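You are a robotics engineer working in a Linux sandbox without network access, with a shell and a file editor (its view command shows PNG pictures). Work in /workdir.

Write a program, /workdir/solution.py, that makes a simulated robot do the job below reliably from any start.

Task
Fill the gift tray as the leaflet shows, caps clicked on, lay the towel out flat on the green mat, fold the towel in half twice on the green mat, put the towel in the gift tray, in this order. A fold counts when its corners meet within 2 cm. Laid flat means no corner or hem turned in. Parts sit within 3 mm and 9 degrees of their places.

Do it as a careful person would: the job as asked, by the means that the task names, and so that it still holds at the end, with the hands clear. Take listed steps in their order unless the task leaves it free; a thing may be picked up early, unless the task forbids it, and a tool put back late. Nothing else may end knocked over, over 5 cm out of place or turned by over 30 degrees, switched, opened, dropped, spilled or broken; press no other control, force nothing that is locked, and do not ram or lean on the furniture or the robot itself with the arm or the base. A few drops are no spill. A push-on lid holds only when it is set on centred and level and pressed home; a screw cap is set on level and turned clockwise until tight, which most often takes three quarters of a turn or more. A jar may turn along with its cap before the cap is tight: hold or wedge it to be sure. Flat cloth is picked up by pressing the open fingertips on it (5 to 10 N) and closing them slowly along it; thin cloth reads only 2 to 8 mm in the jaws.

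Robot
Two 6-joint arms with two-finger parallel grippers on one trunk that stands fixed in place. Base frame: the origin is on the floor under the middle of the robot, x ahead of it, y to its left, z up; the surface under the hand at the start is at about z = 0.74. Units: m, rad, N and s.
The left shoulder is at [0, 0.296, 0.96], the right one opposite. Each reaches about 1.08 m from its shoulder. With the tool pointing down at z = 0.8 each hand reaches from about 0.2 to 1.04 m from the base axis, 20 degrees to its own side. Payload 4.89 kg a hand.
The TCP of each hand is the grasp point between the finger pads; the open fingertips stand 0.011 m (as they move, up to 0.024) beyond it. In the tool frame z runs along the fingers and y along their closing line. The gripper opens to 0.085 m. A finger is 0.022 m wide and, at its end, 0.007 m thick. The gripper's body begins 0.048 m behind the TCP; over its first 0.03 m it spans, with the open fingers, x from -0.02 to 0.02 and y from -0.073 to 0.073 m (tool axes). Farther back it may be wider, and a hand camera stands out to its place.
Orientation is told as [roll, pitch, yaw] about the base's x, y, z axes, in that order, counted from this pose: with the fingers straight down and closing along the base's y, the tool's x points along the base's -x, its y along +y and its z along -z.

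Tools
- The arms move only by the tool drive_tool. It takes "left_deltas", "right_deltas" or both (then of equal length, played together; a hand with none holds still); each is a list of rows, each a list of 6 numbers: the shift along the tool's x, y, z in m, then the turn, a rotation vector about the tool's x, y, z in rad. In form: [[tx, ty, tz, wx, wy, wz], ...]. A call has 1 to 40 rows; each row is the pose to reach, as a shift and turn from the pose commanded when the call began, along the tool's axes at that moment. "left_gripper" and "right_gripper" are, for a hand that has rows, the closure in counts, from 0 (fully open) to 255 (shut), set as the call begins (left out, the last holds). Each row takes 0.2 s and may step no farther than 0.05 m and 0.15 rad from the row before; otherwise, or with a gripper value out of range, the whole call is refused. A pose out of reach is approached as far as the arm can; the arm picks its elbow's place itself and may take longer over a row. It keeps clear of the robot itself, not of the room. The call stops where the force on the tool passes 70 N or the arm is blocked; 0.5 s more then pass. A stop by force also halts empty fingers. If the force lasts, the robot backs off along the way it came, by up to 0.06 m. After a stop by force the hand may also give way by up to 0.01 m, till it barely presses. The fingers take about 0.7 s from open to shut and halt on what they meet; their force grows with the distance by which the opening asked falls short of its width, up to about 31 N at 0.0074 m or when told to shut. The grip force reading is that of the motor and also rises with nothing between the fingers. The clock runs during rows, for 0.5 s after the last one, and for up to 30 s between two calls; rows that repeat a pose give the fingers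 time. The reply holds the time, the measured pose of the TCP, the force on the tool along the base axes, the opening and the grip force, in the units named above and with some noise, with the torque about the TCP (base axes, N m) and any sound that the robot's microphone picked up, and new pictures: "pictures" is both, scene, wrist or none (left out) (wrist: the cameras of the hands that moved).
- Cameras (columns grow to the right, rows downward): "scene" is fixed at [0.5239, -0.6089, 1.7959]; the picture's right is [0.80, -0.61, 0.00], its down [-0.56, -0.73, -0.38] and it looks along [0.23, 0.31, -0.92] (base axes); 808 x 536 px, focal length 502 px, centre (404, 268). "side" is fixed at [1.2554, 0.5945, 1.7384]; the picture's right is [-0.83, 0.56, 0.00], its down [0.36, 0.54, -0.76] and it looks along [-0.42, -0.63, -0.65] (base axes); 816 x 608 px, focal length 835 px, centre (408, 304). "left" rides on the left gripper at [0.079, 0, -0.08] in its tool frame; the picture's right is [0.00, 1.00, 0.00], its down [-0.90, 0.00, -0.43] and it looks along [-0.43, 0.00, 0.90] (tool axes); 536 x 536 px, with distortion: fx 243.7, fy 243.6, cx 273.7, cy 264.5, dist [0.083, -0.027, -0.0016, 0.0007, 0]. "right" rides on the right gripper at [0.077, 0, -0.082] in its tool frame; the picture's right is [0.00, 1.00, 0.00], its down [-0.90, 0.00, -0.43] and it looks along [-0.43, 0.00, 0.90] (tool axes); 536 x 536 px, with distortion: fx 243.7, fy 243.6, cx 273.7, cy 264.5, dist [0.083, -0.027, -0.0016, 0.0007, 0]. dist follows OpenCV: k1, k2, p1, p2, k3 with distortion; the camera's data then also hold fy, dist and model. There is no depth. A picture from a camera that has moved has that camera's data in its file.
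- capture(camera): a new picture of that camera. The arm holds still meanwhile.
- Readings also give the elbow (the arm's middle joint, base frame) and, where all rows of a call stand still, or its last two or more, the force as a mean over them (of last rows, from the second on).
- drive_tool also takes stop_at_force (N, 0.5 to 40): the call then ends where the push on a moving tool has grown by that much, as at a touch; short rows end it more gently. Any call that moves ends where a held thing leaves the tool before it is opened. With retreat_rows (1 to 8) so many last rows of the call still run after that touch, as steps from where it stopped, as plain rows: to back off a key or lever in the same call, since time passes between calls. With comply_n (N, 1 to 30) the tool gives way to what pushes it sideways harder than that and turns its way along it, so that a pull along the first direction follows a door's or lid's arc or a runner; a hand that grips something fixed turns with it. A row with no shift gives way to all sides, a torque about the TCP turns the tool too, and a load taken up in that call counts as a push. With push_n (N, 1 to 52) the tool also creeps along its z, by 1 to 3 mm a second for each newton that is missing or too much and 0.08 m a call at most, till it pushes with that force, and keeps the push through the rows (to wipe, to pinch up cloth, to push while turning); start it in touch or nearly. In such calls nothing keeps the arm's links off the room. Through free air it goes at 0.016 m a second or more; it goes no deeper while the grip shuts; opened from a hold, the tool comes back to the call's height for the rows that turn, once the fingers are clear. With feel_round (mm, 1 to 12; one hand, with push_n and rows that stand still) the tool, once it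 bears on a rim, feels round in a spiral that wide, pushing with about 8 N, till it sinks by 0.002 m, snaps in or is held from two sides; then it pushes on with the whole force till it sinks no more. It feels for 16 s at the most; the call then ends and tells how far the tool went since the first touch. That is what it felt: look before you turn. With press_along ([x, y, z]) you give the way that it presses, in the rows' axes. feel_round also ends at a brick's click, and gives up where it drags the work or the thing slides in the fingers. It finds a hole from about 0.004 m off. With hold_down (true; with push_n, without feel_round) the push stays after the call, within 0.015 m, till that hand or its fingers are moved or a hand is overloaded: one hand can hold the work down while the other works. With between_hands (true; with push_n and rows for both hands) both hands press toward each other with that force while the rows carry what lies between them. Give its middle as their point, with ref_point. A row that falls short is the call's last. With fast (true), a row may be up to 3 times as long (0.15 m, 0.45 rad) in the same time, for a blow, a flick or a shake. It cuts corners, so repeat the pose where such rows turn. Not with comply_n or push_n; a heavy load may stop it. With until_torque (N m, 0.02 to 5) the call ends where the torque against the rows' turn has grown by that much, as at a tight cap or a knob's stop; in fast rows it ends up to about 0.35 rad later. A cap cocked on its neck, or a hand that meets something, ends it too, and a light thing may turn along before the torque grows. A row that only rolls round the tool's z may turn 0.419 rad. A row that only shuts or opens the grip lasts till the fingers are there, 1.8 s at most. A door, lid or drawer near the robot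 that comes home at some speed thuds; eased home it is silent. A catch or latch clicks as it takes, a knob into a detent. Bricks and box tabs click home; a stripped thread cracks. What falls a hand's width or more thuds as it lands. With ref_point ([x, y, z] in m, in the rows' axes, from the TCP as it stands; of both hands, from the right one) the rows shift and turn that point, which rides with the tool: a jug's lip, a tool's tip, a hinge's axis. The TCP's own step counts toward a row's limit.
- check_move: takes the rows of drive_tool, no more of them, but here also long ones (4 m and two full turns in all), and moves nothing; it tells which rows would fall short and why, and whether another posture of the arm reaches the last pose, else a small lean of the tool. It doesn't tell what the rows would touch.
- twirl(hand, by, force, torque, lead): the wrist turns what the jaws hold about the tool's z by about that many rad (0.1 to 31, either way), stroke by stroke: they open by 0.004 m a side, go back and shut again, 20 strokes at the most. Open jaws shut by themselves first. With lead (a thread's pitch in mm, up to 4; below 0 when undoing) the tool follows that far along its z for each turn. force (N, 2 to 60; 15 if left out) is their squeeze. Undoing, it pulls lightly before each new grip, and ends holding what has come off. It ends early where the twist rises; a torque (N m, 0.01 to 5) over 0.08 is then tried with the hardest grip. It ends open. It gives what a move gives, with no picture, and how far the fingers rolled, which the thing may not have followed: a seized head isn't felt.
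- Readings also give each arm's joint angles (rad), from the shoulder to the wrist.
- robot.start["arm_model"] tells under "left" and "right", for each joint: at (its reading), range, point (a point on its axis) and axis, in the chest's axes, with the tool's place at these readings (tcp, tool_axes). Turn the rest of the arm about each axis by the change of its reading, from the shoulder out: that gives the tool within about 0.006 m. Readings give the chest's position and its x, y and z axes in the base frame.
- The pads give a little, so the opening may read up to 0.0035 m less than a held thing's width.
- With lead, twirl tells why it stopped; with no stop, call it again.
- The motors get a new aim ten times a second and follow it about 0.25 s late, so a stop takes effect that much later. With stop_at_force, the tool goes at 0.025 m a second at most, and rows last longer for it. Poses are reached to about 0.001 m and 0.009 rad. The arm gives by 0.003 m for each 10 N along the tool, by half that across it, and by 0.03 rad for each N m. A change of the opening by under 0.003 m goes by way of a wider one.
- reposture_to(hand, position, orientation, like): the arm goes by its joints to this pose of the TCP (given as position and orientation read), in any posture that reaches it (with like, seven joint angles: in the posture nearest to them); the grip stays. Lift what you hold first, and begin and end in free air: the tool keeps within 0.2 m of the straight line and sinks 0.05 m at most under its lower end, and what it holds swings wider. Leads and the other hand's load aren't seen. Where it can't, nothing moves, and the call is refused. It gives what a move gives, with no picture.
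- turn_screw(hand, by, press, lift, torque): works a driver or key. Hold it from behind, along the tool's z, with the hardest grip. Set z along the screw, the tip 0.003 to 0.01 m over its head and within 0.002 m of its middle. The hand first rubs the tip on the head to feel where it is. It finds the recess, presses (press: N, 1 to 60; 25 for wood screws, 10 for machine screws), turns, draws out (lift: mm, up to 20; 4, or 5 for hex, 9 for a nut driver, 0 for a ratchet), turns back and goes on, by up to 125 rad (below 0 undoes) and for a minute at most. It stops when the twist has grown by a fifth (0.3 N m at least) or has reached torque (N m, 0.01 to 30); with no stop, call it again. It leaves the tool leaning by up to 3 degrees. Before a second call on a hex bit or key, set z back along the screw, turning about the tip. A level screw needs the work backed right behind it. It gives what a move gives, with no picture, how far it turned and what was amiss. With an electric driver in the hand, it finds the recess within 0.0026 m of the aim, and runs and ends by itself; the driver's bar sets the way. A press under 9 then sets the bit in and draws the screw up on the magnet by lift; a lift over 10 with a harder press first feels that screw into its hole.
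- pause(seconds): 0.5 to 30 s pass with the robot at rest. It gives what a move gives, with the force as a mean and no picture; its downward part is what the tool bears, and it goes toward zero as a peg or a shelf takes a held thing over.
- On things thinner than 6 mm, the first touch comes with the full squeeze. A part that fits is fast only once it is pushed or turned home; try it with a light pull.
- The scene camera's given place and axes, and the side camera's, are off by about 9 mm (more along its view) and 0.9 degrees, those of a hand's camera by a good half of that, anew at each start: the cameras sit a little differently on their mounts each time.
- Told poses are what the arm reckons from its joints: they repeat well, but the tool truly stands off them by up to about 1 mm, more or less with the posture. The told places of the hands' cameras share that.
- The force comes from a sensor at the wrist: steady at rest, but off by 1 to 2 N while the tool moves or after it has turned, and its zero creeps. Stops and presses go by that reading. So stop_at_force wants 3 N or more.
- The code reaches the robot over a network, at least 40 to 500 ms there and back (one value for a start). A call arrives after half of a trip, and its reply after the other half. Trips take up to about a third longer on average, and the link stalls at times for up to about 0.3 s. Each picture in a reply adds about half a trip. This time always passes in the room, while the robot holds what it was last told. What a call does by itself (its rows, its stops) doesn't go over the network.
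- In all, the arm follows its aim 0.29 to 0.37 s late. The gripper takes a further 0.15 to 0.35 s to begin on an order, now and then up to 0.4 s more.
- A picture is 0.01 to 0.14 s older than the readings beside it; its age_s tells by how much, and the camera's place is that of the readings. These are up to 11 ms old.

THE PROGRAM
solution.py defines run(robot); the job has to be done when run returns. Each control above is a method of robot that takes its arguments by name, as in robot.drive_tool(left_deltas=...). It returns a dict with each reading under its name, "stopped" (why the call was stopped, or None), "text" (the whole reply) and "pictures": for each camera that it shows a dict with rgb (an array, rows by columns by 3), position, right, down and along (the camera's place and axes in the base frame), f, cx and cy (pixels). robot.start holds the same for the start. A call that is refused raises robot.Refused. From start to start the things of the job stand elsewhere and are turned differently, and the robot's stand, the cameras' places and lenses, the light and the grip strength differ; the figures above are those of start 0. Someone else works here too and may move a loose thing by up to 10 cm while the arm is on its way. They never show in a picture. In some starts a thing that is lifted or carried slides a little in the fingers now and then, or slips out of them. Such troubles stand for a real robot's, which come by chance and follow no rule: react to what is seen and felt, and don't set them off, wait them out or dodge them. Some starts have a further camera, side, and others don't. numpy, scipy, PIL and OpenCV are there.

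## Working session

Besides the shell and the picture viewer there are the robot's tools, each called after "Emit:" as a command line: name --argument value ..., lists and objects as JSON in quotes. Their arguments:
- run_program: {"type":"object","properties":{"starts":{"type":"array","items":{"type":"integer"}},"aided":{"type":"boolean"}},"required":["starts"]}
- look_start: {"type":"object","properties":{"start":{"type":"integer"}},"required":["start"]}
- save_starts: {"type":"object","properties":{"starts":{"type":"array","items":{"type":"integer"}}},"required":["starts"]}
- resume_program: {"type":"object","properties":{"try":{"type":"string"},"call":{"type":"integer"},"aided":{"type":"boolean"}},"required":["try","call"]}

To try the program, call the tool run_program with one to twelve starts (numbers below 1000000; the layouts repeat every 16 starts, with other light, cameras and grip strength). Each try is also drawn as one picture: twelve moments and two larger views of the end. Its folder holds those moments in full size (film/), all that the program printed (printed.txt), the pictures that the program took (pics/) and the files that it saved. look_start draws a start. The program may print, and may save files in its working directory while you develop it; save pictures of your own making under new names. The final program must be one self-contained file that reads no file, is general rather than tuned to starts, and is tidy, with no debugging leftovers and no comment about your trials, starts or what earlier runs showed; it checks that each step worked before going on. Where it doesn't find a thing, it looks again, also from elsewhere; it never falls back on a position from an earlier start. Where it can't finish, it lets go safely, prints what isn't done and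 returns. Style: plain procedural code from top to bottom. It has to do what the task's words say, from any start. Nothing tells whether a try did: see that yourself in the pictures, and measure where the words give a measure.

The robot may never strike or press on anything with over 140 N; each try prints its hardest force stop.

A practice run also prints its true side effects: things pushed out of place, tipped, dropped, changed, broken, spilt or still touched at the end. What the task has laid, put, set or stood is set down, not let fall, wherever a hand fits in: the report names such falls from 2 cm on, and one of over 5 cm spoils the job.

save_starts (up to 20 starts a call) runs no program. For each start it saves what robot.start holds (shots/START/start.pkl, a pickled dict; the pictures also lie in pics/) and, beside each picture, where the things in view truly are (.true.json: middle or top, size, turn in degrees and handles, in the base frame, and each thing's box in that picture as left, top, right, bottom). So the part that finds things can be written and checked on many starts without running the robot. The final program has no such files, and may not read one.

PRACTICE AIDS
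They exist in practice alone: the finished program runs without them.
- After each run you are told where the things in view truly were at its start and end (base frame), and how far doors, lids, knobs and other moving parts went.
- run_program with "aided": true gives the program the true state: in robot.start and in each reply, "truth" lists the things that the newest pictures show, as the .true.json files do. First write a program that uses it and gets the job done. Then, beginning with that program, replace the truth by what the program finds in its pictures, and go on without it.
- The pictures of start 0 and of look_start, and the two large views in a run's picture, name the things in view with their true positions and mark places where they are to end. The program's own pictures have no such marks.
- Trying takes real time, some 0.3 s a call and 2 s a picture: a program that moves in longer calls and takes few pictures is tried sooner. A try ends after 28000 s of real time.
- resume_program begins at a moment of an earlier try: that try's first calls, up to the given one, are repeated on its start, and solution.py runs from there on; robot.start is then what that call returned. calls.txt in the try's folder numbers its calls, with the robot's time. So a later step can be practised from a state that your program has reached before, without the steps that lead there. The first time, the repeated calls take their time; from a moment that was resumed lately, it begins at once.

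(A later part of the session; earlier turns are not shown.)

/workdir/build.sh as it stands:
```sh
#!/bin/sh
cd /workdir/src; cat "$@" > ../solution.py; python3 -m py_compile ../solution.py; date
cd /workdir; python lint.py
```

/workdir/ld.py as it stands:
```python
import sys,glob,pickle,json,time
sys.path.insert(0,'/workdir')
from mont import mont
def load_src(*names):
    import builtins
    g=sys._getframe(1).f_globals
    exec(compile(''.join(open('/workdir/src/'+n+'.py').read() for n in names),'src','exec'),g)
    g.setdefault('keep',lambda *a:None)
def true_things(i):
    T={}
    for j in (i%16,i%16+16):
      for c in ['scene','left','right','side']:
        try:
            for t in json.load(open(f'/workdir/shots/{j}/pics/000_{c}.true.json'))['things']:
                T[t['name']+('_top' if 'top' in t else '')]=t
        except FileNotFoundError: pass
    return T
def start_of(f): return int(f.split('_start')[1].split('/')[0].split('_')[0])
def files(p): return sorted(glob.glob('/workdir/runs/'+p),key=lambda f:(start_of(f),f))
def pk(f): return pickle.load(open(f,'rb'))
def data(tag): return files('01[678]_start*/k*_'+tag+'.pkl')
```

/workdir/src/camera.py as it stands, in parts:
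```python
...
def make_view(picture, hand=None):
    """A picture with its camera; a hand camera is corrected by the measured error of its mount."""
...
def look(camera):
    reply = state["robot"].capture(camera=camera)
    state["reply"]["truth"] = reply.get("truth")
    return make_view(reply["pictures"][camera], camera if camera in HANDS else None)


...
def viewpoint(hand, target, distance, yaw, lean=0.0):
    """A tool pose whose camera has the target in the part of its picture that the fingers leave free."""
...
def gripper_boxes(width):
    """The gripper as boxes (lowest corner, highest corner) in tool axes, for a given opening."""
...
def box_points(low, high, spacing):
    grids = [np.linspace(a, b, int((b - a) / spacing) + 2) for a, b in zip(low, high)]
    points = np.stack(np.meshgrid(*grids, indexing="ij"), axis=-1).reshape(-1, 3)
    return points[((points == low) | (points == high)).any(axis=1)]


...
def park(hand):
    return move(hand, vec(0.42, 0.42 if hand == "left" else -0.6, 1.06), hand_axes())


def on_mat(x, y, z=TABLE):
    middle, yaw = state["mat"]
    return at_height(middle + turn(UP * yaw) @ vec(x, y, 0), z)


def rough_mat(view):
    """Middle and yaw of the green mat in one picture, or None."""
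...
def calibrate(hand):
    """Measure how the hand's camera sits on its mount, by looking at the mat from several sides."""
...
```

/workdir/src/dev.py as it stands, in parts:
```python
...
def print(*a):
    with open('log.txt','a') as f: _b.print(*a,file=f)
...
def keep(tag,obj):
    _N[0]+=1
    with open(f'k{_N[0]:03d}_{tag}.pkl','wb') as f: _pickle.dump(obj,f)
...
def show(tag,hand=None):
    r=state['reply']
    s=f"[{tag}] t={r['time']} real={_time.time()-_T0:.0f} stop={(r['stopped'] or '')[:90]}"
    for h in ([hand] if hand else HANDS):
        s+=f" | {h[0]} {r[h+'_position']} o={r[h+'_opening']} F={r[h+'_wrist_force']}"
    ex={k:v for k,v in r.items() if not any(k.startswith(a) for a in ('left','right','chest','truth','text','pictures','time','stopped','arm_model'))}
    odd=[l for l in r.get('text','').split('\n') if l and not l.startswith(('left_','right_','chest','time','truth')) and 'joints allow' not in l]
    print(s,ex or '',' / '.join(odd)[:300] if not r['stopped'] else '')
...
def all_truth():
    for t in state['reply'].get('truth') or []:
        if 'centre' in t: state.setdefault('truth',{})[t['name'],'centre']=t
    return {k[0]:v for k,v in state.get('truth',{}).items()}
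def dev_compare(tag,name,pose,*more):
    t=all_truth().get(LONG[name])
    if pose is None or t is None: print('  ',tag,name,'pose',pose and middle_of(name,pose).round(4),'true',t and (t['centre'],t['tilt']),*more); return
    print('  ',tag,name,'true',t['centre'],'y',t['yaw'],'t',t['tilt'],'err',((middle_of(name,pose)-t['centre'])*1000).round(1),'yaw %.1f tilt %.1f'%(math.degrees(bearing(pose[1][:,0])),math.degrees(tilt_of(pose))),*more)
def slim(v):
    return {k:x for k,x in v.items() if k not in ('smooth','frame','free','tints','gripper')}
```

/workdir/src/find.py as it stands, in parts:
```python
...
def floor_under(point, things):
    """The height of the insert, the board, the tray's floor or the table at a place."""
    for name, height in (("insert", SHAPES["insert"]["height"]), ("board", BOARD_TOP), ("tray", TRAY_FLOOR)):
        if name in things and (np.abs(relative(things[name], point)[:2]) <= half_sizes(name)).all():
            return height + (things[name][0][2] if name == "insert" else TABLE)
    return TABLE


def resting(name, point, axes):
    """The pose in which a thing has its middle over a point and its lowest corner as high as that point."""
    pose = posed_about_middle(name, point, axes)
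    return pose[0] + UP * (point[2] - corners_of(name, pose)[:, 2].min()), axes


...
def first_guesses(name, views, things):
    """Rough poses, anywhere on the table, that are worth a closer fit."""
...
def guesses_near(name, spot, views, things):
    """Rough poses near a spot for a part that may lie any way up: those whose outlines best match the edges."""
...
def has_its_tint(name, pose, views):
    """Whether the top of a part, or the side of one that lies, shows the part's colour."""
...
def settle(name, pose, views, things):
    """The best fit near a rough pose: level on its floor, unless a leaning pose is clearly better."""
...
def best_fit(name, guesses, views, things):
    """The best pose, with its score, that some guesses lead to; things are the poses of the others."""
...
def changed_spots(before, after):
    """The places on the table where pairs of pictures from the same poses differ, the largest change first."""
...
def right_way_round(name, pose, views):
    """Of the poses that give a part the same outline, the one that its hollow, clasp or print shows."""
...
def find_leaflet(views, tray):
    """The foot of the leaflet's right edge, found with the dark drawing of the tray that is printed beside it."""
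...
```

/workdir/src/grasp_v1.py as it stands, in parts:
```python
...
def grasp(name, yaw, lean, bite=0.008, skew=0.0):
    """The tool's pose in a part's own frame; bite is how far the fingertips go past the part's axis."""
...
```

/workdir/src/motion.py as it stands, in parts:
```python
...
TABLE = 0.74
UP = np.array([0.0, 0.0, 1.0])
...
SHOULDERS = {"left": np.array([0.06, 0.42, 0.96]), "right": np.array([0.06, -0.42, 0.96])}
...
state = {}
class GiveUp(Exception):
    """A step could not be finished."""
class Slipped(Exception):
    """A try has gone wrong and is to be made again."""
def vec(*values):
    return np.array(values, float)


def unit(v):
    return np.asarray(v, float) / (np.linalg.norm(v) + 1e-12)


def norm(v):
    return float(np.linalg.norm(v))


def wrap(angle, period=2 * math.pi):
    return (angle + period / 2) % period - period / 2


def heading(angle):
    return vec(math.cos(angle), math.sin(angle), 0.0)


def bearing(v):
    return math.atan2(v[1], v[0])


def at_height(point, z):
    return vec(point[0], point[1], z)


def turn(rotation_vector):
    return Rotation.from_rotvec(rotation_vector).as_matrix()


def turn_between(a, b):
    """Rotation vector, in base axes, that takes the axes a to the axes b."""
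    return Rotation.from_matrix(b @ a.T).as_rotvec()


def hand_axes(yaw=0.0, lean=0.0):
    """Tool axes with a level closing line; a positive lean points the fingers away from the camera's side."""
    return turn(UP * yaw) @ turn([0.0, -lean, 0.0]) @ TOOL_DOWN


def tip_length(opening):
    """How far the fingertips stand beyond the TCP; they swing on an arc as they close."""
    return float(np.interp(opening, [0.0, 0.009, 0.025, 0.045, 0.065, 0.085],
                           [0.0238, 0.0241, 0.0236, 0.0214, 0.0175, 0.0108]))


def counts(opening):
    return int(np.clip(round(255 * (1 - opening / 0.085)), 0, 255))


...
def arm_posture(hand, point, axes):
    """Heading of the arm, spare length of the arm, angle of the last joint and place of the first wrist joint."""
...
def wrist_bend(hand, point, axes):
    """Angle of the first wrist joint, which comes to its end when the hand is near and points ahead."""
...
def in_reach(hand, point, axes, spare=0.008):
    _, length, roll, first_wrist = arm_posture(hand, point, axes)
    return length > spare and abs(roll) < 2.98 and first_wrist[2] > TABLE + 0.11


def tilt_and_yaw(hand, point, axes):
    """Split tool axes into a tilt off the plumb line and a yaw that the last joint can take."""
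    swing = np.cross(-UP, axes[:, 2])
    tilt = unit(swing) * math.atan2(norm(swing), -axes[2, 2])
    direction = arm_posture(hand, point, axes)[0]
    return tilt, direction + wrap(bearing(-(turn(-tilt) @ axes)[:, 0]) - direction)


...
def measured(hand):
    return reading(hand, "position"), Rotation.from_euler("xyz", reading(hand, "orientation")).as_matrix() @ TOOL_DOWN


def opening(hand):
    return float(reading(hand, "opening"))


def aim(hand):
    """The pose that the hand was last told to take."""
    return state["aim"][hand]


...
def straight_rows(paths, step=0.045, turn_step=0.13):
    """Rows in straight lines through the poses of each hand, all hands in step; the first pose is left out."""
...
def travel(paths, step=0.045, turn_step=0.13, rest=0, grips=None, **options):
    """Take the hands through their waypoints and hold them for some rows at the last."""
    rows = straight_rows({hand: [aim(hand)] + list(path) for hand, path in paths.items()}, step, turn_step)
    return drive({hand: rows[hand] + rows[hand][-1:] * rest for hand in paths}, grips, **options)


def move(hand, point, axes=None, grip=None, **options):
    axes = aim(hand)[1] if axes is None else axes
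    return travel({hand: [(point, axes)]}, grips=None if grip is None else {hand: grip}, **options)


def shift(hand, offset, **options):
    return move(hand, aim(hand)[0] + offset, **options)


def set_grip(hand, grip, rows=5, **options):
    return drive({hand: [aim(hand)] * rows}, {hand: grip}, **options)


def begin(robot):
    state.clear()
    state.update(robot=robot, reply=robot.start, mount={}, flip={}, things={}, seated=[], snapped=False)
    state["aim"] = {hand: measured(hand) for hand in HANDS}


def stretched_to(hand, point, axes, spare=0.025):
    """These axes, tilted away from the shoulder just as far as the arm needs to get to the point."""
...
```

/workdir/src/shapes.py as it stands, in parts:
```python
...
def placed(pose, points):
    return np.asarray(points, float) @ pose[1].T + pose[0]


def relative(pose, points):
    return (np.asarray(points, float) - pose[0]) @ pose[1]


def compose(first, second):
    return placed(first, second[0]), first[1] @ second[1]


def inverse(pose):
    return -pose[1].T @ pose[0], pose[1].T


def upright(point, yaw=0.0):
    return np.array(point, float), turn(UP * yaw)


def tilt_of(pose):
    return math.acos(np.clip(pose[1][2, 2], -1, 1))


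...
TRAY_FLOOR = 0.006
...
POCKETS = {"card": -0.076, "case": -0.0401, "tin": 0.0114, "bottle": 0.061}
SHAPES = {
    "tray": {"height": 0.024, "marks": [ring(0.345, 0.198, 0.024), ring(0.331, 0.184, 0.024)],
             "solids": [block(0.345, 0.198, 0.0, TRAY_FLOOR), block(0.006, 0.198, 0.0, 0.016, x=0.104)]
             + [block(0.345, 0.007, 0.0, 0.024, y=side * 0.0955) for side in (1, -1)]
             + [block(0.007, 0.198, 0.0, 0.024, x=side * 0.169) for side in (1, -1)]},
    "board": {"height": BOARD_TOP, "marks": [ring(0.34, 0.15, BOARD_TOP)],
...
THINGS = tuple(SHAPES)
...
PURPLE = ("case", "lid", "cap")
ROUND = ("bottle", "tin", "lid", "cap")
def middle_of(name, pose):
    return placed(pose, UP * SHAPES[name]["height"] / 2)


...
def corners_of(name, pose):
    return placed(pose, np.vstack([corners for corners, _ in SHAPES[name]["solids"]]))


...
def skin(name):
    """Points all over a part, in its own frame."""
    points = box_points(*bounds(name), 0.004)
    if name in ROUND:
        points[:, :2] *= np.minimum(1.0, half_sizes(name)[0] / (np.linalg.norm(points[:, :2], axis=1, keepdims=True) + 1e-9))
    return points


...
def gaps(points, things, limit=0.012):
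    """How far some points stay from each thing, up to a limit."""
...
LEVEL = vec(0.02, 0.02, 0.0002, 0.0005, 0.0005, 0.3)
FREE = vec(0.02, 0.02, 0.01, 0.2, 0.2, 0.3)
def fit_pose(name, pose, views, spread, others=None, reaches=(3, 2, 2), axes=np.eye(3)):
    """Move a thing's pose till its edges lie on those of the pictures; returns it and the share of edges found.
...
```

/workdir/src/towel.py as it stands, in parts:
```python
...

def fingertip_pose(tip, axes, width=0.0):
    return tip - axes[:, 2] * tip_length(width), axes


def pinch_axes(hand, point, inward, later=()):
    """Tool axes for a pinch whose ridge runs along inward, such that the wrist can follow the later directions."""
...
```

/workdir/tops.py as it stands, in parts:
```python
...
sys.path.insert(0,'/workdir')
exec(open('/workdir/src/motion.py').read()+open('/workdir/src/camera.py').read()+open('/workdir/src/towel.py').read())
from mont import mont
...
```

```bash
cd /workdir && cat > src/grasp.py <<'E'


# ---------------------------------------------------------------- choosing how to hold a part

ARM = "right"
POCKET_DEPTHS = {"card": 0.018, "case": 0.007, "tin": 0.012, "bottle": 0.022}
# For each part: what it goes in or on, its place there, and how far it slides in.
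SEATS = {
    "insert": ("tray", upright((0.1365, 0, TRAY_FLOOR), -math.pi / 2), 0.018),
    "lid": ("tin", upright((0, 0, 0.026)), 0.006),
    "cap": ("bottle", upright((0, 0, 0.0625)), 0.018),
    **{name: ("insert", upright((POCKETS[name], 0, 0.032 - depth)), depth) for name, depth in POCKET_DEPTHS.items()},
}
# For each part: its width between the fingers, the stretch of its height that they may bear on when it is in its
# place, the yaws at which they can close on it, and in how many ways it can be turned in its place.
ANY_YAW = np.arange(24) * math.pi / 12
GRIPS = {
    "insert": (0.055, 0.0205, 0.032, ANY_YAW[::12], 1),
    "tin": (0.034, 0.0145, 0.027, ANY_YAW, 24),
    "bottle": (0.026, 0.034, 0.06, ANY_YAW, 24),
    "lid": (0.0355, 0.0022, 0.012, ANY_YAW, 24),
    "cap": (0.0255, 0.005, 0.023, ANY_YAW, 24),
    "card": (0.003, 0.03, 0.052, ANY_YAW[6::12], 2),
    "case": (0.0345, 0.009, 0.017, ANY_YAW[::6], 1),
}
CARD_WIDTH = 0.044
PLAY = 0.007


@functools.lru_cache(None)
def hand_points(width):
    """Points all over the gripper, its camera and the wrist, in tool axes."""
    boxes = gripper_boxes(width) + [(vec(0.04, -0.016, -0.115), vec(0.1, 0.016, -0.068)),
                                    (vec(-0.066, -0.02, -0.12), vec(-0.04, 0.02, -0.07)),
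                                    (vec(-0.045, -0.045, -0.3), vec(0.045, 0.045, -0.15))]
    return np.vstack([box_points(low, high, max(0.004, norm(high - low) / 10)) for low, high in boxes])


def hand_gaps(tool, width, things, limit=0.012):
    return gaps(placed(tool, hand_points(round(width, 3))), things, limit)


def obstacles(without=None):
    things = dict(state["things"], table=upright(on_mat(0, 0)))
    return {name: pose for name, pose in things.items() if name != without}


def raised(pose, height):
    return pose[0] + UP * height, pose[1]


def backed(pose, distance):
    return pose[0] - pose[1][:, 2] * distance, pose[1]


def grasps(width, yaws, lean, height, bite, skew=0.0):
    """Tool poses in a part's own frame, one for each yaw; the fingertips go past a point on its axis by bite."""
    every = [hand_axes(yaw, lean) @ turn([skew, 0, 0]) for yaw in yaws]
    return [(UP * height + axes[:, 2] * (bite - tip_length(width)), axes) for axes in every]


def seating_holds(name, pose):
    """The ways (extra cost, width, grasps) to hold a part that keep the fingers off what it goes into."""
    width, low, high, yaws, _ = GRIPS[name]
    holds = []
    for lean in np.arange(-11, 12) * 0.1:
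        tip = low + 0.011 * abs(math.sin(lean))
        for most in (0.008, 0.001)[:1 + (tilt_of(pose) > 0.3)]:
            bite = min(most, (high - tip) / 2 / math.cos(lean))
            holds.append((30 * (0.008 - most), width, grasps(width, yaws, lean, tip + bite * math.cos(lean), bite)))
    return holds + (card_edge_holds(0.044) if name == "card" else [])


def card_edge_holds(height):
    """Holds on the card's narrow sides, so shallow that they serve where it lies flat."""
    return [(1.0, CARD_WIDTH, grasps(CARD_WIDTH, ANY_YAW[::12], lean, height, (0.0003 - 0.011 * abs(math.cos(lean))) / abs(math.sin(lean))))
            for lean in np.radians([side * angle for side in (1, -1) for angle in range(50, 135, 5)])]


def loose_holds(name, pose):
    """More ways to hold a part, from all sides, that will do for moving it to a better place."""
    width, _, high, yaws, _ = GRIPS[name]
    if name == "card":
        return seating_holds(name, pose) + card_edge_holds(0.026) + card_edge_holds(0.008)
    return [(100 * (0.008 - bite) + 5 * abs(skew), width, grasps(width, yaws, lean, high / 2, bite, skew))
            for lean in ANY_YAW for bite in (0.008, 0.003, -0.002) + (() if name in ROUND else (-0.008,))
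            for skew in ((0.0,) if name in ROUND else (0.0, -0.2, 0.2, -0.35, 0.35))]


def way_in(name, grasp):
    """How far behind a grasp the fingers are clear of the part."""
    local = relative(grasp, skin(name))
    return 0.03 - local[np.abs(local[:, 0]) < 0.02, 2].min(initial=0.02)


def awkwardness(tool, width, lift, things):
    """A cost for taking or leaving a part in this tool pose; inf if it can't be."""
    if tool[1][2, 2] > -0.35 or not all(in_reach(ARM, *pose, spare=0.004) and wrist_bend(ARM, *pose) < 4.72
                                        for pose in (tool, raised(tool, lift), backed(tool, 0.04))):
        return math.inf
    room = hand_gaps(tool, width + PLAY, things)
    _, spare, roll, wrist = arm_posture(ARM, *raised(tool, lift))
    if room.min() < 0.001 or gaps(np.array([wrist, backed(tool, 0.242)[0]]), things, 0.07).min() < 0.07:
        return math.inf
    return np.sum((1 - room / 0.012) ** 2) + 4 * (1 + tool[1][2, 2]) + 0.02 * roll ** 2 + 20 * max(0.0, 0.03 - spare)


def ways_to_take(name, pose, holds):
    """Those holds that can be taken on a part in this pose, with the cost for each of their grasps."""
    things = obstacles(name)
    costs = [[extra + awkwardness(compose(pose, grasp), width, 0.02, things) for grasp in every] for extra, width, every in holds]
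    return [(taking, width, every) for taking, (_, width, every) in zip(costs, holds) if min(taking) < math.inf]


def plan_transfer(name, takings, goal, lift, ways):
    """The best (cost, width, grasp for taking, grasp for leaving) to bring a part to a goal, or None."""
    things, plans = obstacles(name), []
    for taking, width, every in takings:
        leaving = [awkwardness(compose(goal, grasp), width, lift, things) for grasp in every]
        plans += [(taking[i] + leaving[k], width, every[i], every[k])
                  for i in range(len(every)) for k in range(len(every)) if (i - k) * ways % len(every) == 0]
    return min((plan for plan in plans if plan[0] < math.inf), key=lambda plan: plan[0], default=None)


def seat_of(name):
    base, place, _ = SEATS[name]
    return compose(state["things"][base], place)


def plan_seating(name, pose):
    takings = ways_to_take(name, pose, seating_holds(name, pose))
    return plan_transfer(name, takings, seat_of(name), SEATS[name][2] + 0.006, GRIPS[name][4])


def plan_stopover(name, pose):
    """Where no one grasp serves: a pose in the tray's big compartment, and the plan for getting the part there."""
    takings = ways_to_take(name, pose, loose_holds(name, pose))
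    spot = placed(state["things"]["tray"], (-0.04, 0, TRAY_FLOOR))
    standing = [] if name == "card" else [turn(UP * yaw) for yaw in ANY_YAW[::24 if name in ROUND else 2]]
    lying = [] if name == "insert" else [turn(UP * yaw) @ turn([0, math.pi / 2, 0]) for yaw in ANY_YAW[::3]]
    for group in (standing, lying):
        options = []
        for axes in group:
            stop = resting(name, spot, axes)
            if gaps(corners_of(name, raised(stop, 0.013)), obstacles(name)).min() > 0.01:
                plan = plan_transfer(name, takings, stop, 0.02, GRIPS[name][4] if group is standing else 24)
                if plan:
                    options.append((plan[0] + (plan_seating(name, stop) or [30.0])[0], stop, plan))
        if options:
            return min(options, key=lambda option: option[0])[1:]
    raise Slipped("the fingers cannot get at the " + name)
E
cat > src/fill.py <<'E'


# ---------------------------------------------------------------- moving and looking among the parts

ABOVE_ALL = TABLE + 0.12
SEEN = 0.35
NUDGED = vec(0.002, 0.002, 0.0007, 0.02, 0.02, 0.02)
IN_FINGERS = vec(0.004, 0.0005, 0.004, 0.01, 0.05, 0.01)


def go_to(tool, **options):
    """Bring the empty hand to a pose, by a way that is above all parts."""
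    start, things = aim(ARM), obstacles()
    for z in max(start[0][2], tool[0][2], ABOVE_ALL) + np.arange(0.0, 0.2, 0.015):
        way = [(at_height(p, z), stretched_to(ARM, at_height(p, z), axes, 0.004)) for p, axes in (start, tool)]
        if all(hand_gaps(row, 0.085, things, 0.02).min() >= 0.02 for row in straight_rows({ARM: way}, 0.02, 0.1)[ARM]):
            break
    reply = travel({ARM: way + [tool]}, step=0.04, rest=2, pictures="wrist", **options)
    all_truth()
    if reply["stopped"]: show("go_to stopped", ARM)
    return make_view(reply["pictures"][ARM], ARM)


def look_at(point, distance, yaw, lean=0.0):
    """A picture of a place, from as near to this distance as the things around it allow."""
    for extra in np.arange(0.0, 0.15, 0.01):
        tool = viewpoint(ARM, point, distance + extra, yaw, lean)
        if hand_gaps(tool, 0.085, obstacles(), 0.035).min() >= 0.035:
            break
    return go_to(tool, grips={ARM: 0})


def views_of(point):
    """Two close pictures of a place."""
    out = arm_posture(ARM, point, hand_axes())[0]
    turns = sorted((out - 0.6, out + 0.6), key=lambda yaw: abs(yaw - tilt_and_yaw(ARM, *aim(ARM))[1]))
    return [look_at(point, 0.17, yaw, 0.1) for yaw in turns]


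def views_round(point, direction=None):
    """Four close pictures of a place, the first and third from the two ends of a direction."""
    out = arm_posture(ARM, point, hand_axes())[0]
    first = out + wrap((out if direction is None else direction) - out, math.pi / 2)
    return [look_at(point + heading(first + k * math.pi / 2) * offset, 0.16, first, 0.0)
            for k, offset in enumerate((0.08, 0.09, -0.06, 0.09)) for k in [k * (k != 2)]]


def overview():
    return [look_at(on_mat(x, y), 0.42, 0.0) for x, y in ((0.02, -0.45), (0.02, -0.67))]


def others_than(name):
    return {other: pose for other, pose in state["things"].items() if other != name}


def move_along(name, pose):
    """The tray or the insert is found in a new pose; all that belongs together with it has moved as well."""
    things = state["things"]
    motion = compose(pose, inverse(things[name]))
    for other in ["tray"] + state["seated"]:
        things[other] = compose(motion, things[other])


def survey(wanted):
    """Search the table for the tray, the board and all parts that are not in their places yet."""
    things, views = state["things"], []
    missing = [name for name in THINGS if name not in state["seated"]]
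    for name in missing[1:]:
        things.pop(name, None)
    for spots in ([(0.08, -0.36, 0.0), (-0.12, -0.4, 0.0), (-0.14, -0.56, 0.5), (-0.14, -0.72, 0.0), (0.0, -0.66, -0.6),
                   (0.1, -0.74, 0.0), (0.14, -0.64, -0.7), (0.1, -0.56, 0.0)],
                  [(x, y, -0.3) for x, y in ((0, -0.3), (-0.18, -0.48), (-0.18, -0.66), (-0.08, -0.8), (0.14, -0.8), (0.2, -0.6))]):
        views += [look_at(on_mat(x, y), 0.31, yaw) for x, y, yaw in spots]
        for name in list(missing):
            others = {} if name == "tray" else others_than(name)
            pose, score = best_fit(name, first_guesses(name, views, others), views, others)
            dev_compare("search", name, pose, [round(f[1], 2) for f in state["dev_fits"]])
            if score > 0.3:
                missing.remove(name)
                if name in things:
                    move_along(name, pose)
                things[name] = pose
                if "leaflet" not in things and name == "tray":
                    things["leaflet"] = find_leaflet(views, pose)
        if not set(missing) & set(wanted):
            break
    keep("survey", ([slim(v) for v in views], state["mat"], state["mount"], all_truth()))


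def measure_seat(name):
    """Look closely at the place of a part and measure the tray, or the insert in it, anew; returns the views."""
    anchor = "insert" if state["seated"] else "tray"
    for _ in range(3):
        if anchor in state["things"]:
            views = views_of(seat_of(name)[0] + UP * SEATS[name][2])
            pose, score = fit_pose(anchor, state["things"][anchor], views, LEVEL, others_than(anchor), (8, 4, 2, 2))
            dev_compare("seat", anchor, pose, round(score, 2))
            if score > 0.5:
                move_along(anchor, pose)
                return views
        survey(["tray"])
    raise GiveUp("the %s is not to be found" % anchor)


def is_seen_in_place(name, views):
    """Whether a part sits in its place; its pose is noted if it is anywhere close to it."""
    seat, others = seat_of(name), others_than(name)
    sunk, score = fit_pose(name, seat, views, NUDGED, others, (4, 3, 2, 2))
    fits = [fit_pose(name, raised(seat, SEATS[name][2] * share), views, FREE, others, (5, 3, 2, 2)) for share in (0.5, 1.0)]
    high, high_score = max(fits, key=lambda fit: fit[1])
    pose, score = (high, high_score) if high_score > score + 0.06 else (sunk, score)
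    dev_compare("in place?", name, pose, round(score, 2), round(high_score, 2), ((middle_of(name, pose) - middle_of(name, seat)) * 1000).round(1))
    keep("placed_" + name, ([slim(v) for v in views], all_truth(), state["things"]))
    if score < SEEN or (name in PURPLE and not has_its_tint(name, pose, views)):
        return False
    state["things"][name] = pose
    return norm(middle_of(name, pose) - middle_of(name, seat)) < 0.003 and tilt_of(pose) < 0.12


def measure_part(name):
    """Measure a loose part from close by where it was last seen; returns whether it is there."""
    pose, others = state["things"][name], others_than(name)
    if tilt_of(pose) > 1.0:
        views = views_round(middle_of(name, pose), bearing(pose[1][:, 2]))
    else:
        views = views_of(middle_of(name, pose))
    pose, score = settle(name, pose, views, others)
    keep("locate_" + name, ([slim(v) for v in views], all_truth(), state["things"]))
    state["things"][name] = right_way_round(name, pose, views)
    dev_compare("locate", name, state["things"][name], round(score, 2))
    return score > SEEN


def find_fallen(name, before):
    """Seek a part, whichever way up, wherever the table has changed since the pictures from before."""
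    others, fits = others_than(name), [(None, 0.0)]
    after = overview()
    keep("change_" + name, ([slim(v) for v in before], [slim(v) for v in after], all_truth(), state["things"], state["mat"]))
    spots = changed_spots(before, after)
    print("   spots", np.round(spots, 3).tolist())
    left = middle_of(name, state["things"].pop(name)) if name in state["things"] else np.zeros(3)
    for spot in sorted(spots, key=lambda spot: norm((spot - left)[:2]) < 0.03):
        views = views_round(at_height(spot, floor_under(spot, others) + 0.01))
        guesses = first_guesses(name, views, others) if name == "insert" else guesses_near(name, spot, views, others)
        fits.append(best_fit(name, guesses, views, others))
        keep("fallen_" + name, ([slim(v) for v in views], all_truth(), state["things"], spot))
        dev_compare("fallen", name, fits[-1][0], [round(f[1], 2) for f in state["dev_fits"]])
        if fits[-1][1] > 0.55:
            break
    pose, score = max(fits, key=lambda fit: fit[1])
    if score > SEEN:
        state["things"][name] = pose


def locate(name, before, fallen):
    """The pose of a loose part: where it was last seen, or where something has changed, or anywhere."""
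    for search in ("no", "changes", "table", "table")[fallen:]:
        if search == "changes":
            find_fallen(name, before)
        elif search == "table":
            survey([name])
        if name in state["things"] and measure_part(name):
            return state["things"][name]
    raise GiveUp("the %s is nowhere to be seen" % name)


# ---------------------------------------------------------------- handling the parts

def check_hold(name, width):
    if abs(opening(ARM) - width) > min(0.004, 0.6 * width):
        show("not held", ARM)
        raise Slipped("the %s is not in the fingers" % name)


def seen_in_hand(name, grasp, view):
    """The pose of the held part in the tool's frame, as one picture shows it."""
    point, axes = compose(view["tool"], inverse(grasp))
    fits = [fit_pose(name, (point + view["tool"][1] @ vec(x, 0, z), axes), [view], IN_FINGERS, others_than(name), (5, 3, 2, 2), view["tool"][1])
            for x in (-0.003, 0, 0.003) for z in (-0.003, 0, 0.003)]
    pose, score = max(fits, key=lambda fit: fit[1])
    dev_compare("expected", name, (point, axes))
    dev_compare("in hand", name, pose, round(score, 2))
    keep("hand_" + name, (slim(view), all_truth(), state["things"], (point, axes)))
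    return compose(inverse(view["tool"]), pose)


def pick(name, width, grasp, doubt):
    """Close the fingers on a part; returns how it looks in them. With doubt, the hand first sees that it is still there."""
    pose, things = state["things"][name], obstacles(name)
    tool = compose(pose, grasp)
    play = next((play for play in (0.016, 0.012) if hand_gaps(tool, width + play, things).min() > 0.001), PLAY)
    view = go_to(backed(tool, way_in(name, grasp)), grips={ARM: counts(width + play)})
    score = fit_pose(name, pose, [view], NUDGED, others_than(name), (4, 3, 2))[1]
    dev_compare("hover", name, pose, round(score, 2))
    if doubt and score < SEEN:
        raise Slipped("the %s is no longer where it was" % name)
    move(ARM, *tool, step=0.005, stop_at_force=5, rest=2)
    show("at " + name, ARM)
    if norm(measured(ARM)[0] - tool[0]) > 0.004:
        raise Slipped("the fingers have met something")
    if name == "card" and width == CARD_WIDTH:
        shift(ARM, -UP * 0.005, step=0.001, stop_at_force=3)
        show("touched", ARM)
    view = make_view(set_grip(ARM, 255, pictures="wrist")["pictures"][ARM], ARM)
    show("shut", ARM); all_truth()
    check_hold(name, width)
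    return seen_in_hand(name, grasp, view)


def carry(name, width, grasp, goal):
    """Carry the held part low, by way of the tray's big compartment, to a pose; returns the picture from there."""
    things, start, end = obstacles(name), aim(ARM), compose(goal, grasp)
    points = np.vstack([hand_points(round(width, 3)), relative(grasp, skin(name))])
    aside = state["things"]["tray"][1][:, 0] * max(0.0, relative(state["things"]["tray"], goal[0])[0] - 0.05)
    if norm((end[0] - start[0])[:2]) < 0.06:
        aside = np.zeros(3)
    rows = [start] + straight_rows({ARM: [start, (end[0] - aside, end[1]), end]}, 0.012, 0.08)[ARM]

    def row_at(row, z):
        return at_height(row[0], z), stretched_to(ARM, at_height(row[0], z), row[1], 0.002)

    lowest = np.array([next(z for z in np.arange(TABLE + 0.012 - (points @ row[1][2]).min(), 2.0, 0.005)
                            if gaps(placed(row_at(row, z), points), things, 0.01).min() >= 0.01) for row in rows])
    lowest[0], lowest[-1] = max(lowest[0], start[0][2]), max(lowest[-1], end[0][2])
    order = np.arange(len(rows))
    heights = (lowest - 0.01 * np.maximum(np.abs(order[:, None] - order) - 1, 0)).max(axis=1)
    way = [row_at(row, z) for row, z in zip(rows, heights)] + [end]
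    dev_drop(name, way, width)
    reply = travel({ARM: way}, step=0.016, rest=2, pictures="wrist")
    show("carried", ARM); all_truth()
    check_hold(name, width)
    if reply["stopped"]:
        raise Slipped("the hand was stopped on its way")
    return make_view(reply["pictures"][ARM], ARM)


def release(name, width, grasp):
    set_grip(ARM, counts(width + PLAY), rows=4)
    move(ARM, *backed(aim(ARM), way_in(name, grasp)), step=0.012)


def set_down(name, width, grasp, goal):
    """Bring the held part to a pose on a floor and leave it there."""
    carry(name, width, grasp, raised(goal, 0.012))
    shift(ARM, -UP * 0.018, step=0.003, stop_at_force=4)
    show("set down", ARM)
    check_hold(name, width)
    state["things"][name] = goal
    release(name, width, grasp)


def press(force, **options):
    return set_grip(ARM, 255, rows=8, push_n=force, press_along=[float(x) for x in -aim(ARM)[1][2]], **options)


def slide_in(name, width, grasp, first_seen):
    """Bring the held part into its place, feeling for it where it stops on the rim; returns whether it went in."""
    base, _, depth = SEATS[name]
    anchor = "tray" if name == "insert" else "insert"
    view = carry(name, width, grasp, raised(seat_of(name), depth + 0.008))
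    for attempt in range(3):
        seen = seen_in_hand(name, grasp, view)
        slid = middle_of(name, seen) - middle_of(name, first_seen)
        held = inverse(grasp)[0] + slid * (norm(slid) > 0.0015), inverse(grasp)[1]
        others = dict(others_than(anchor), **{name: compose(view["tool"], seen)})
        pose, score = fit_pose(anchor, state["things"][anchor], [view], LEVEL, others, (8, 4, 2, 2))
        print("   slid", (slid * 1000).round(1), "turned", np.degrees(turn_between(first_seen[1], seen[1])).round(1))
        dev_compare("anchor", anchor, pose, round(score, 2))
        if score < 0.4:
            return False
        if attempt or norm(pose[0] - state["things"][anchor][0]) > 0.003:
            move_along(anchor, pose)
        tool = compose(seat_of(name), inverse(held))
        move(ARM, *raised(tool, depth + 0.005), rest=1)
        state["snapped"] = False
        move(ARM, *raised(tool, -0.005), step=0.003, stop_at_force=6)
        for feel in ({}, {"feel_round": 3 + attempt}, None):
            check_hold(name, width)
            height = measured(ARM)[0][2] - tool[0][2]
            show("down %.4f" % height, ARM)
            if state["snapped"] if name in ("lid", "cap") else height < min(0.005, depth / 2):
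                return True
            if feel is not None:
                press(14 if name in ("lid", "cap") else 8, **feel)
        if name in ("lid", "cap") and height < 0.003:
            return True
        view = make_view(move(ARM, *raised(tool, depth + 0.008), step=0.008, rest=2, pictures="wrist")["pictures"][ARM], ARM)
        check_hold(name, width)
    return False


def press_home(name):
    """Press a lid or cap that sits level on its neck with the shut fingertips, till it clicks."""
    top = placed(state["things"][name], UP * SHAPES[name]["height"])
    tools = [fingertip_pose(top, stretched_to(ARM, top + UP * 0.06, hand_axes(yaw), 0.005)) for yaw in ANY_YAW]
    tool = min(tools, key=lambda tool: awkwardness(tool, 0.0, 0.02, obstacles(name)) if tool[1][2, 2] < -0.9 else math.inf)
    go_to(raised(tool, 0.015), grips={ARM: 255})
    move(ARM, *raised(tool, -0.005), step=0.003, stop_at_force=5)
    press(32)
    show("pressed home", ARM)
    shift(ARM, UP * 0.03, step=0.012)


def transfer(name, pose, doubt):
    """Take a part and put it in its place, or else in a pose from which it can be taken better."""
    goal, plan = seat_of(name), plan_seating(name, pose)
    seating = plan is not None
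    if not seating:
        goal, plan = plan_stopover(name, pose)
        print("   stopover", np.round(goal[1][:, 2], 2))
    _, width, taking, leaving = plan
    print("   plan %.1f" % plan[0], width, "take", compose(pose, taking)[1][:, 2].round(2), "leave", compose(goal, leaving)[1][:, 2].round(2))
    first_seen = pick(name, width, taking, doubt)
    state["lifted"] = True
    same_way = compose(leaving, inverse(taking))
    if seating and slide_in(name, width, leaving, compose(first_seen, inverse(same_way))):
        state["things"][name] = seat_of(name)
        release(name, width, leaving)
    elif seating:
        set_down(name, width, taking, pose)
    else:
        set_down(name, width, leaving, goal)
    state["lifted"] = False


def free_hand():
    """After a mishap: set down what may still be in the fingers, open them a little and draw back."""
    if opening(ARM) > 0.0012 and state["lifted"]:
        shift(ARM, UP * (TABLE - aim(ARM)[0][2]), step=0.004, stop_at_force=4)
    set_grip(ARM, counts(opening(ARM) + PLAY), rows=4)
    point, axes = backed(aim(ARM), 0.05)
    move(ARM, point, stretched_to(ARM, point, axes, 0.004), step=0.015, rest=10)


def fit_part(name):
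    """Bring a part into its place, anew until it is seen to sit there."""
    before, fallen, doubt, state["snapped"] = None, False, True, False
    for attempt in range(8):
        views = measure_seat(name)
        if attempt and is_seen_in_place(name, views):
            if name in ("lid", "cap") and not state["snapped"]:
                press_home(name)
                state["snapped"] = True
                continue
            state["seated"].append(name)
            return
        state["lifted"] = False
        if not fallen:
            before = overview()
        pose = locate(name, before, fallen)
        if fallen:
            before = overview()
        try:
            transfer(name, pose, doubt)
            fallen = False
        except Slipped as trouble:
            print("SLIP", trouble)
            fallen, doubt = state["lifted"], state["lifted"]
            free_hand()
    raise GiveUp("the %s does not sit in its place" % name)
E
python - <<'E'
t=open('/workdir/src/towel.py').read()
a='''def fingertip_pose(tip, axes, width=0.0):
    return tip - axes[:, 2] * tip_length(width), axes


'''
assert a in t
open('/workdir/src/towel.py','w').write(t.replace(a,''))
m=open('/workdir/src/motion.py').read()
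m=m.replace('def counts(opening):',a+'def counts(opening):')
open('/workdir/src/motion.py','w').write(m)
E
cat > t9.py <<'E'
import os; os.environ['OMP_NUM_THREADS']='1'; os.environ['OPENBLAS_NUM_THREADS']='1'
from vis import *
load_src('grasp')
def desc(tool):
    t,y=tilt_and_yaw('right',*tool); _,sp,roll,_=arm_posture('right',*tool)
    return f"y{math.degrees(y):.0f} l{math.degrees(-math.asin(tool[1][2,0])):.0f} k{math.degrees(math.asin(tool[1][2,1])):.0f} s{sp*1000:.0f}"
if __name__=='__main__':
  done=set()
  for f in data('survey'):
    L=start_of(f)%16
    if L%2!=int(sys.argv[1]) or L in done: continue
    done.add(L)
    vs,mat,mount,T,sc=pk(f); state['mat']=mat
    state['things']=things=pk(f'v/things{L}.pkl'); things['leaflet']=find_leaflet(vs,things['tray']); pickle.dump((things,mat),open(f'v/world{L}.pkl','wb'))
    t0=time.time(); line=''
    for n in ['insert','tin','bottle','lid','cap','card','case']:
        pose=things[n]; goal=seat_of(n)
        plan=plan_seating(n,pose)
        line+=f' |{n[:4]} '
        if not plan:
            try: stop,p1=plan_stopover(n,pose)
            except Slipped: line+='FAIL'; things[n]=goal; continue
            line+=f'STOP({p1[0]:.1f} {desc(compose(pose,p1[2]))}) '; pose=stop
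            plan=plan_seating(n,pose)
        line+=f'{plan[0]:.1f}' if plan else 'NONE'
        if plan and plan[2][1][2,2]>-0.8: line+='L'
        things[n]=goal
    print(L,f'{time.time()-t0:.0f}s',line,flush=True)
E
(python t9.py 0 > v/o1.txt 2>&1 &  python t9.py 1 > v/o2.txt 2>&1; wait); cat v/o1.txt v/o2.txt
```

```text
0 12s  |inse 0.5 |tin 0.6 |bott 0.0 |lid 0.9 |cap 0.5 |card 0.0 |case STOP(1.6 y-3 l15 k-0 s26) 0.7
2 11s  |inse 0.5 |tin 0.5 |bott 0.0 |lid 1.0 |cap 0.5 |card 0.0 |case STOP(2.3 y-5 l9 k-1 s35) 0.7
4 3s  |inse 0.9 |tin 1.2 |bott 0.4 |lid 0.9 |cap 3.0L |card 0.1 |case 1.3
6 5s  |inse 0.5 |tin 0.6 |bott 0.0 |lid 1.0 |cap 0.7 |card 0.0 |case 1.1
8 6s  |inse 0.5 |tin 0.5 |bott 0.0 |lid 0.9 |cap 0.4 |card 0.0 |case 1.1
10 8s  |inse FAIL |tin 0.6 |bott 0.1 |lid 1.0 |cap 0.5 |card 0.1 |case 1.1
12 5s  |inse 0.5 |tin 0.5 |bott 0.1 |lid 1.0 |cap 0.5 |card 0.0 |case 0.7
14 4s  |inse 0.9 |tin 1.2 |bott 0.2 |lid 1.1 |cap 0.5 |card 0.1 |case 1.1
1 9s  |inse 0.5 |tin 0.5 |bott 0.0 |lid 0.9 |cap 0.5 |card 0.0 |case STOP(3.6 y74 l15 k-11 s38) 0.7
3 5s  |inse 0.5 |tin 0.5 |bott 0.0 |lid 1.0 |cap 0.5 |card 0.0 |case 0.8
5 7s  |inse 0.9 |tin 0.6 |bott 0.2 |lid 1.0 |cap 0.6 |card 0.1 |case STOP(5.2 y32 l30 k-10 s39) 1.1
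7 5s  |inse 0.5 |tin 0.8 |bott 0.0 |lid 1.0 |cap 0.3 |card 0.0 |case 0.7
9 5s  |inse 0.6 |tin 0.5 |bott 0.0 |lid 1.0 |cap 3.0L |card 0.0 |case 0.9
11 4s  |inse 1.1 |tin 0.6 |bott 0.1 |lid 1.0 |cap 2.2L |card 0.1 |case 1.1
13 5s  |inse 0.8 |tin 0.7 |bott 0.0 |lid 0.9 |cap 0.5 |card 0.0 |case 0.7
15 5s  |inse 0.5 |tin 0.5 |bott 0.0 |lid 1.0 |cap 3.0L |card 0.0 |case 0.7
```

```bash
cd /workdir && python - <<'E'
g=open('src/grasp.py').read()
g=g.replace('''    return [(100 * (0.008 - bite) + 5 * abs(skew), width, grasps(width, yaws, lean, high / 2, bite, skew))
            for lean in ANY_YAW for bite in (0.008, 0.003, -0.002) + (() if name in ROUND else (-0.008,))
            for skew in ((0.0,) if name in ROUND else (0.0, -0.2, 0.2, -0.35, 0.35))]
''','''    return [(100 * (0.008 - bite) + 15 * abs(skew), width, grasps(width, yaws, lean, high / 2, bite, skew))
            for lean in ANY_YAW for bite in (0.008, 0.003, -0.002) + (() if name in ROUND else (-0.008,))
            for skew in (0.0,) + (() if name in ROUND else (-0.2, 0.2, -0.3, 0.3, -0.4, 0.4))]


def squared(grasp):
    """The grasp that a skewed one becomes, as the part's flat sides settle against the pads."""
    axes = turn(unit(np.cross(UP, grasp[1][:, 1])) * math.asin(grasp[1][2, 1])) @ grasp[1]
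    return grasp[0] + (grasp[1] - axes)[:, 2] * 0.015, axes
''')
g=g.replace('''        leaving = [awkwardness(compose(goal, grasp), width, lift, things) for grasp in every]
        plans += [(taking[i] + leaving[k], width, every[i], every[k])
''','''        settled = [squared(grasp) for grasp in every]
        leaving = [awkwardness(compose(goal, grasp), width, lift, things) for grasp in settled]
        plans += [(taking[i] + leaving[k], width, every[i], settled[k])
''')
open('src/grasp.py','w').write(g)
f=open('src/fill.py').read()
a=f.index('def views_round'); b=f.index('def overview')
f=f[:a]+'''def views_round(point, direction=0.0):
    """Four close pictures of a place, two of them from the ends of a direction."""
    out = arm_posture(ARM, point, hand_axes())[0]
    return [look_at(point + heading(side) * 0.1, 0.16, out + wrap(side + math.pi / 2 - out, math.pi))
            for side in direction + vec(0, 2, 1, 3) * math.pi / 2]


'''+f[b:]
f=f.replace('''    for name in missing[1:]:
        things.pop(name, None)
''','''    last_seen = {name: [things.pop(name)] for name in missing[1:] if name in things}
''').replace("first_guesses(name, views, others), views, others)\n            dev_compare(\"search\"","first_guesses(name, views, others) + last_seen.get(name, []), views, others)\n            dev_compare(\"search\"")
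f=f.replace('''    left = middle_of(name, state["things"].pop(name)) if name in state["things"] else np.zeros(3)
''','''    left = middle_of(name, state["things"][name])
''')
a=f.index('def locate'); b=f.index('# ---------------------------------------------------------------- handling')
f=f[:a]+'''def locate(name, before, first):
    """The pose of a loose part: where it was last seen (0), or where the table has changed (1), or anywhere (2)."""
    for search in range(first, 4):
        if search == 1 and before and name in state["things"]:
            find_fallen(name, before)
        elif search > 0:
            survey([name])
        if name in state["things"] and measure_part(name):
            return state["things"][name]
    raise GiveUp("the %s is nowhere to be seen" % name)


'''+f[b:]
f=f.replace('''    state["lifted"] = True
    same_way''','''    state.update(lifted=True, snapped=False)
    same_way''')
a=f.index('def fit_part')
f=f[:a]+'''def fit_part(name):
    """Bring a part into its place, anew until it is seen to sit there."""
    before, search, doubt, presses = None, 0, True, 0
    for attempt in range(8):
        views = measure_seat(name)
        if attempt and is_seen_in_place(name, views):
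            if name not in ("lid", "cap") or state["snapped"] or presses == 2:
                return state["seated"].append(name)
            press_home(name)
            presses += 1
            continue
        pose = locate(name, before, search)
        before, state["lifted"] = overview(), False
        try:
            transfer(name, pose, doubt)
            search, doubt = 0, True
        except Slipped as trouble:
            print("SLIP", trouble)
            free_hand()
            search, doubt = (1, True) if state["lifted"] else (0, False) if doubt else (2, True)
    raise GiveUp("the %s does not sit in its place" % name)
'''
open('src/fill.py','w').write(f)
E
cat >> src/dev.py <<'E'
DROPS={}
def dev_drop(name,way,width):
    if not DROPS.get(name): return
    share,tilt=DROPS[name].pop()
    k=max(2,int(len(way)*share)); k=min(k,len(way)-4)
    travel({ARM:way[:k]},step=0.016)
    rest=way[k:k+5]
    if tilt:
        p,r=way[k-1]; r=r@turn([0,tilt*(1 if r[2,0]<0 else 1),0]); p=p+UP*0.03
        for t in (1,-1):
            r2=way[k-1][1]@turn([0,t*abs(tilt),0])
            if in_reach(ARM,p,r2) and hand_gaps((p,r2),width,obstacles(name)).min()>0.008: break
        else: r2=way[k-1][1]
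        travel({ARM:[(p,way[k-1][1]),(p,r2)]},step=0.016); rest=[(p,r2)]*5
    travel({ARM:rest},step=0.016,grips={ARM:counts(width+0.02)})
    shift(ARM,UP*0.05,grip=counts(width+0.02)); set_grip(ARM,255)
    print('DROPPED',name,round(share,2),tilt)
    raise Slipped('dev drop')
E
cat > src/e5.py <<'E'

def run(robot):
    begin(robot)
    park('right')
    park('left')
    state['mat']=rough_mat(look('scene'))
    all_truth()
    rng=np.random.default_rng(int(abs(robot.start['pictures']['scene']['rgb'].astype(int).sum()))%100000)
    for name in GRIPS:
        if rng.random()<DROP_RATE: DROPS[name]=[(rng.uniform(0.1,0.97), 1.0 if name!='insert' and rng.random()<NASTY else 0)]
    print('drops',DROPS)
    calibrate('right')
    survey(THINGS)
    for name in ['insert','tin','bottle','lid','cap','card','case']:
        print('=====',name)
        try: fit_part(name)
        except Exception as e:
            import traceback; print(traceback.format_exc()[-600:])
            if name=='insert': return
            free_hand()
    park('right')
    show('end')
DROP_RATE=0.75; NASTY=0.35
E
cat > t22.py <<'E'
from t9 import *
things,state['mat']=pk('v/world10.pkl'); state['things']=things
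t0=time.time()
try:
    stop,p=plan_stopover('insert',things['insert']); print(p[0],desc(compose(things['insert'],p[2])),desc(compose(stop,p[3])),p[2][0],p[3][0],time.time()-t0)
except Slipped as e: print(e)
things,state['mat']=pk('v/world5.pkl'); state['things']=things
print(things['case'][0])
for n in ['insert','tin','bottle','lid','cap','card']: things[n]=seat_of(n)
for r in (1.04,1.06,1.08,1.094):
  for yaw in (0,0.4,0.8):
    d=unit(things['case'][0]-at_height(SHOULDERS['right'],0.74)); things['case']=upright(at_height(SHOULDERS['right']+d*r,TABLE),bearing(d)+yaw)
    try:
        stop,p=plan_stopover('case',things['case']); print(r,yaw,round(p[0],1),desc(compose(things['case'],p[2])),tilt_of(stop))
    except Slipped as e: print(r,yaw,e)
E
python t22.py; grep -h 'case' runs/020_start5/log.txt | tail -8 | cut -c1-200
```

```text
8.55027444377346 y69 l12 k-14 s6 y-6 l16 k-0 s264 [-0.00654375  0.01068953  0.04042162] [-0.00713307  0.00530404  0.04147939] 0.614457368850708
[ 1.03810156 -0.651062    0.73984525]
1.04 0 3.7 y-13 l30 k0 s10 0.0
1.04 0.4 4.4 y-170 l-45 k0 s36 0.0
1.04 0.8 6.6 y29 l30 k-10 s6 0.0
1.06 0 8.1 y-189 l-45 k-8 s23 0.0
1.06 0.4 4.7 y-170 l-45 k0 s15 0.0
1.06 0.8 8.3 y-152 l-45 k8 s8 0.0
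1.08 0 the fingers cannot get at the case
1.08 0.4 9.0 y-175 l-45 k8 s7 0.0
1.08 0.8 the fingers cannot get at the case
1.094 0 the fingers cannot get at the case
1.094 0.4 the fingers cannot get at the case
1.094 0.8 the fingers cannot get at the case
   in hand case true [1.132, -0.636, 0.749] y 125.0 t 0 err [-94.  -14.8  18.7] yaw 124.4 tilt 0.7 0.13
   expected case true [1.132, -0.636, 0.749] y 125.0 t 0 err [-336.9  191.7   25.7] yaw 30.2 tilt 0.2
   in hand case true [1.132, -0.636, 0.749] y 125.0 t 0 err [-336.6  190.3   26.1] yaw 30.2 tilt 0.5 0.06
   goal case true [1.132, -0.636, 0.749] y 125.0 t 0 err [-336.5  191.4    5.5] yaw 30.1 tilt 0.0
   released case true [1.132, -0.636, 0.749] y 125.0 t 0 err [-336.5  191.4    5.5] yaw 30.1 tilt 0.0
   locate case true [1.132, -0.636, 0.749] y 125.0 t 0 err [-336.2  190.8    6. ] yaw 35.2 tilt 0.0 0.03
   search case true [1.132, -0.636, 0.749] y 125.0 t 0 err [-0.4  0.3 -0.1] yaw 124.9 tilt 0.0 [0.73, 0.72, 0.72]
   locate case true [1.132, -0.636, 0.749] y 125.0 t 0 err [-2.3  0.4 -0.2] yaw 131.4 tilt 0.0 0.51
```

```bash
cd /workdir && ./build.sh motion.py camera.py shapes.py find.py grasp.py fill.py dev.py e5.py
```

```text
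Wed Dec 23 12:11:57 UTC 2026
```

Emit:
run_program --starts '[3]' --aided true

```text
start 3: the program ran to its end; ended at 493 s after 131 calls; force stops 0; side effects: none; picture: runs/049_start3/film.png
truly, at the start (base frame, m): cork insert middle [0.807, -0.712, 0.767], turned -178.0 degrees; mist bottle middle [0.599, -0.689, 0.78], turned -178.0 degrees; balm tin middle [0.794, -0.605, 0.767], turned -1.0 degrees; gift case middle [0.953, -0.647, 0.76], turned 152.0 degrees; gift card middle [0.637, -0.685, 0.777], turned -180.0 degrees; mist cap middle [0.631, -0.764, 0.751], turned 67.0 degrees; balm lid middle [0.771, -0.827, 0.746], turned -163.0 degrees; towel middle [0.765, -0.078, 0.76], its own corners [[0.669, -0.087, 0.769], [0.657, -0.01, 0.743], [0.71, -0.02, 0.754], [0.807, -0.193, 0.744]], 28% lying open; gift tray top [0.753, -0.445, 0.746], turned -90.0 degrees
truly, at the end (base frame, m): cork insert middle [0.808, -0.71, 0.767], turned -178.0 degrees; mist bottle middle [0.599, -0.689, 0.78], turned -178.0 degrees; balm tin middle [0.794, -0.605, 0.767], turned -1.0 degrees; gift case middle [0.953, -0.647, 0.76], turned 152.0 degrees; gift card middle [0.637, -0.685, 0.777], turned -180.0 degrees; mist cap middle [0.631, -0.764, 0.751], turned 67.0 degrees; balm lid middle [0.771, -0.827, 0.746], turned -163.0 degrees; towel middle [0.765, -0.078, 0.76], its own corners [[0.669, -0.087, 0.769], [0.657, -0.01, 0.743], [0.71, -0.02, 0.754], [0.807, -0.193, 0.744]], 28% lying open; gift tray top [0.753, -0.445, 0.746], turned -90.0 degrees; gift board middle [0.785, -0.65, 0.75], turned -180.0 degrees; gift tray middle [0.785, -0.445, 0.752], turned -90.0 degrees; yellow pyjama top middle [0.93, -0.966, 0.768],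 its own corners (two of the hem, then the upper outer ends) [[0.867, -0.947, 0.742], [0.896, -1.035, 0.742], [0.926, -1.062, 0.741], [0.886, -0.883, 0.741]], the middle of its top edge [1.029, -0.984, 0.742], 20% lying open; folded pyjama top middle [1.188, -0.892, 0.761], turned 80.0 degrees; folded pyjama top middle [1.195, -0.898, 0.782], turned 81.0 degrees; gift leaflet middle [1.089, -0.376, 0.873], turned -92.0 degrees; laundry board middle [1.191, -0.9, 0.745], turned -100.0 degrees
```

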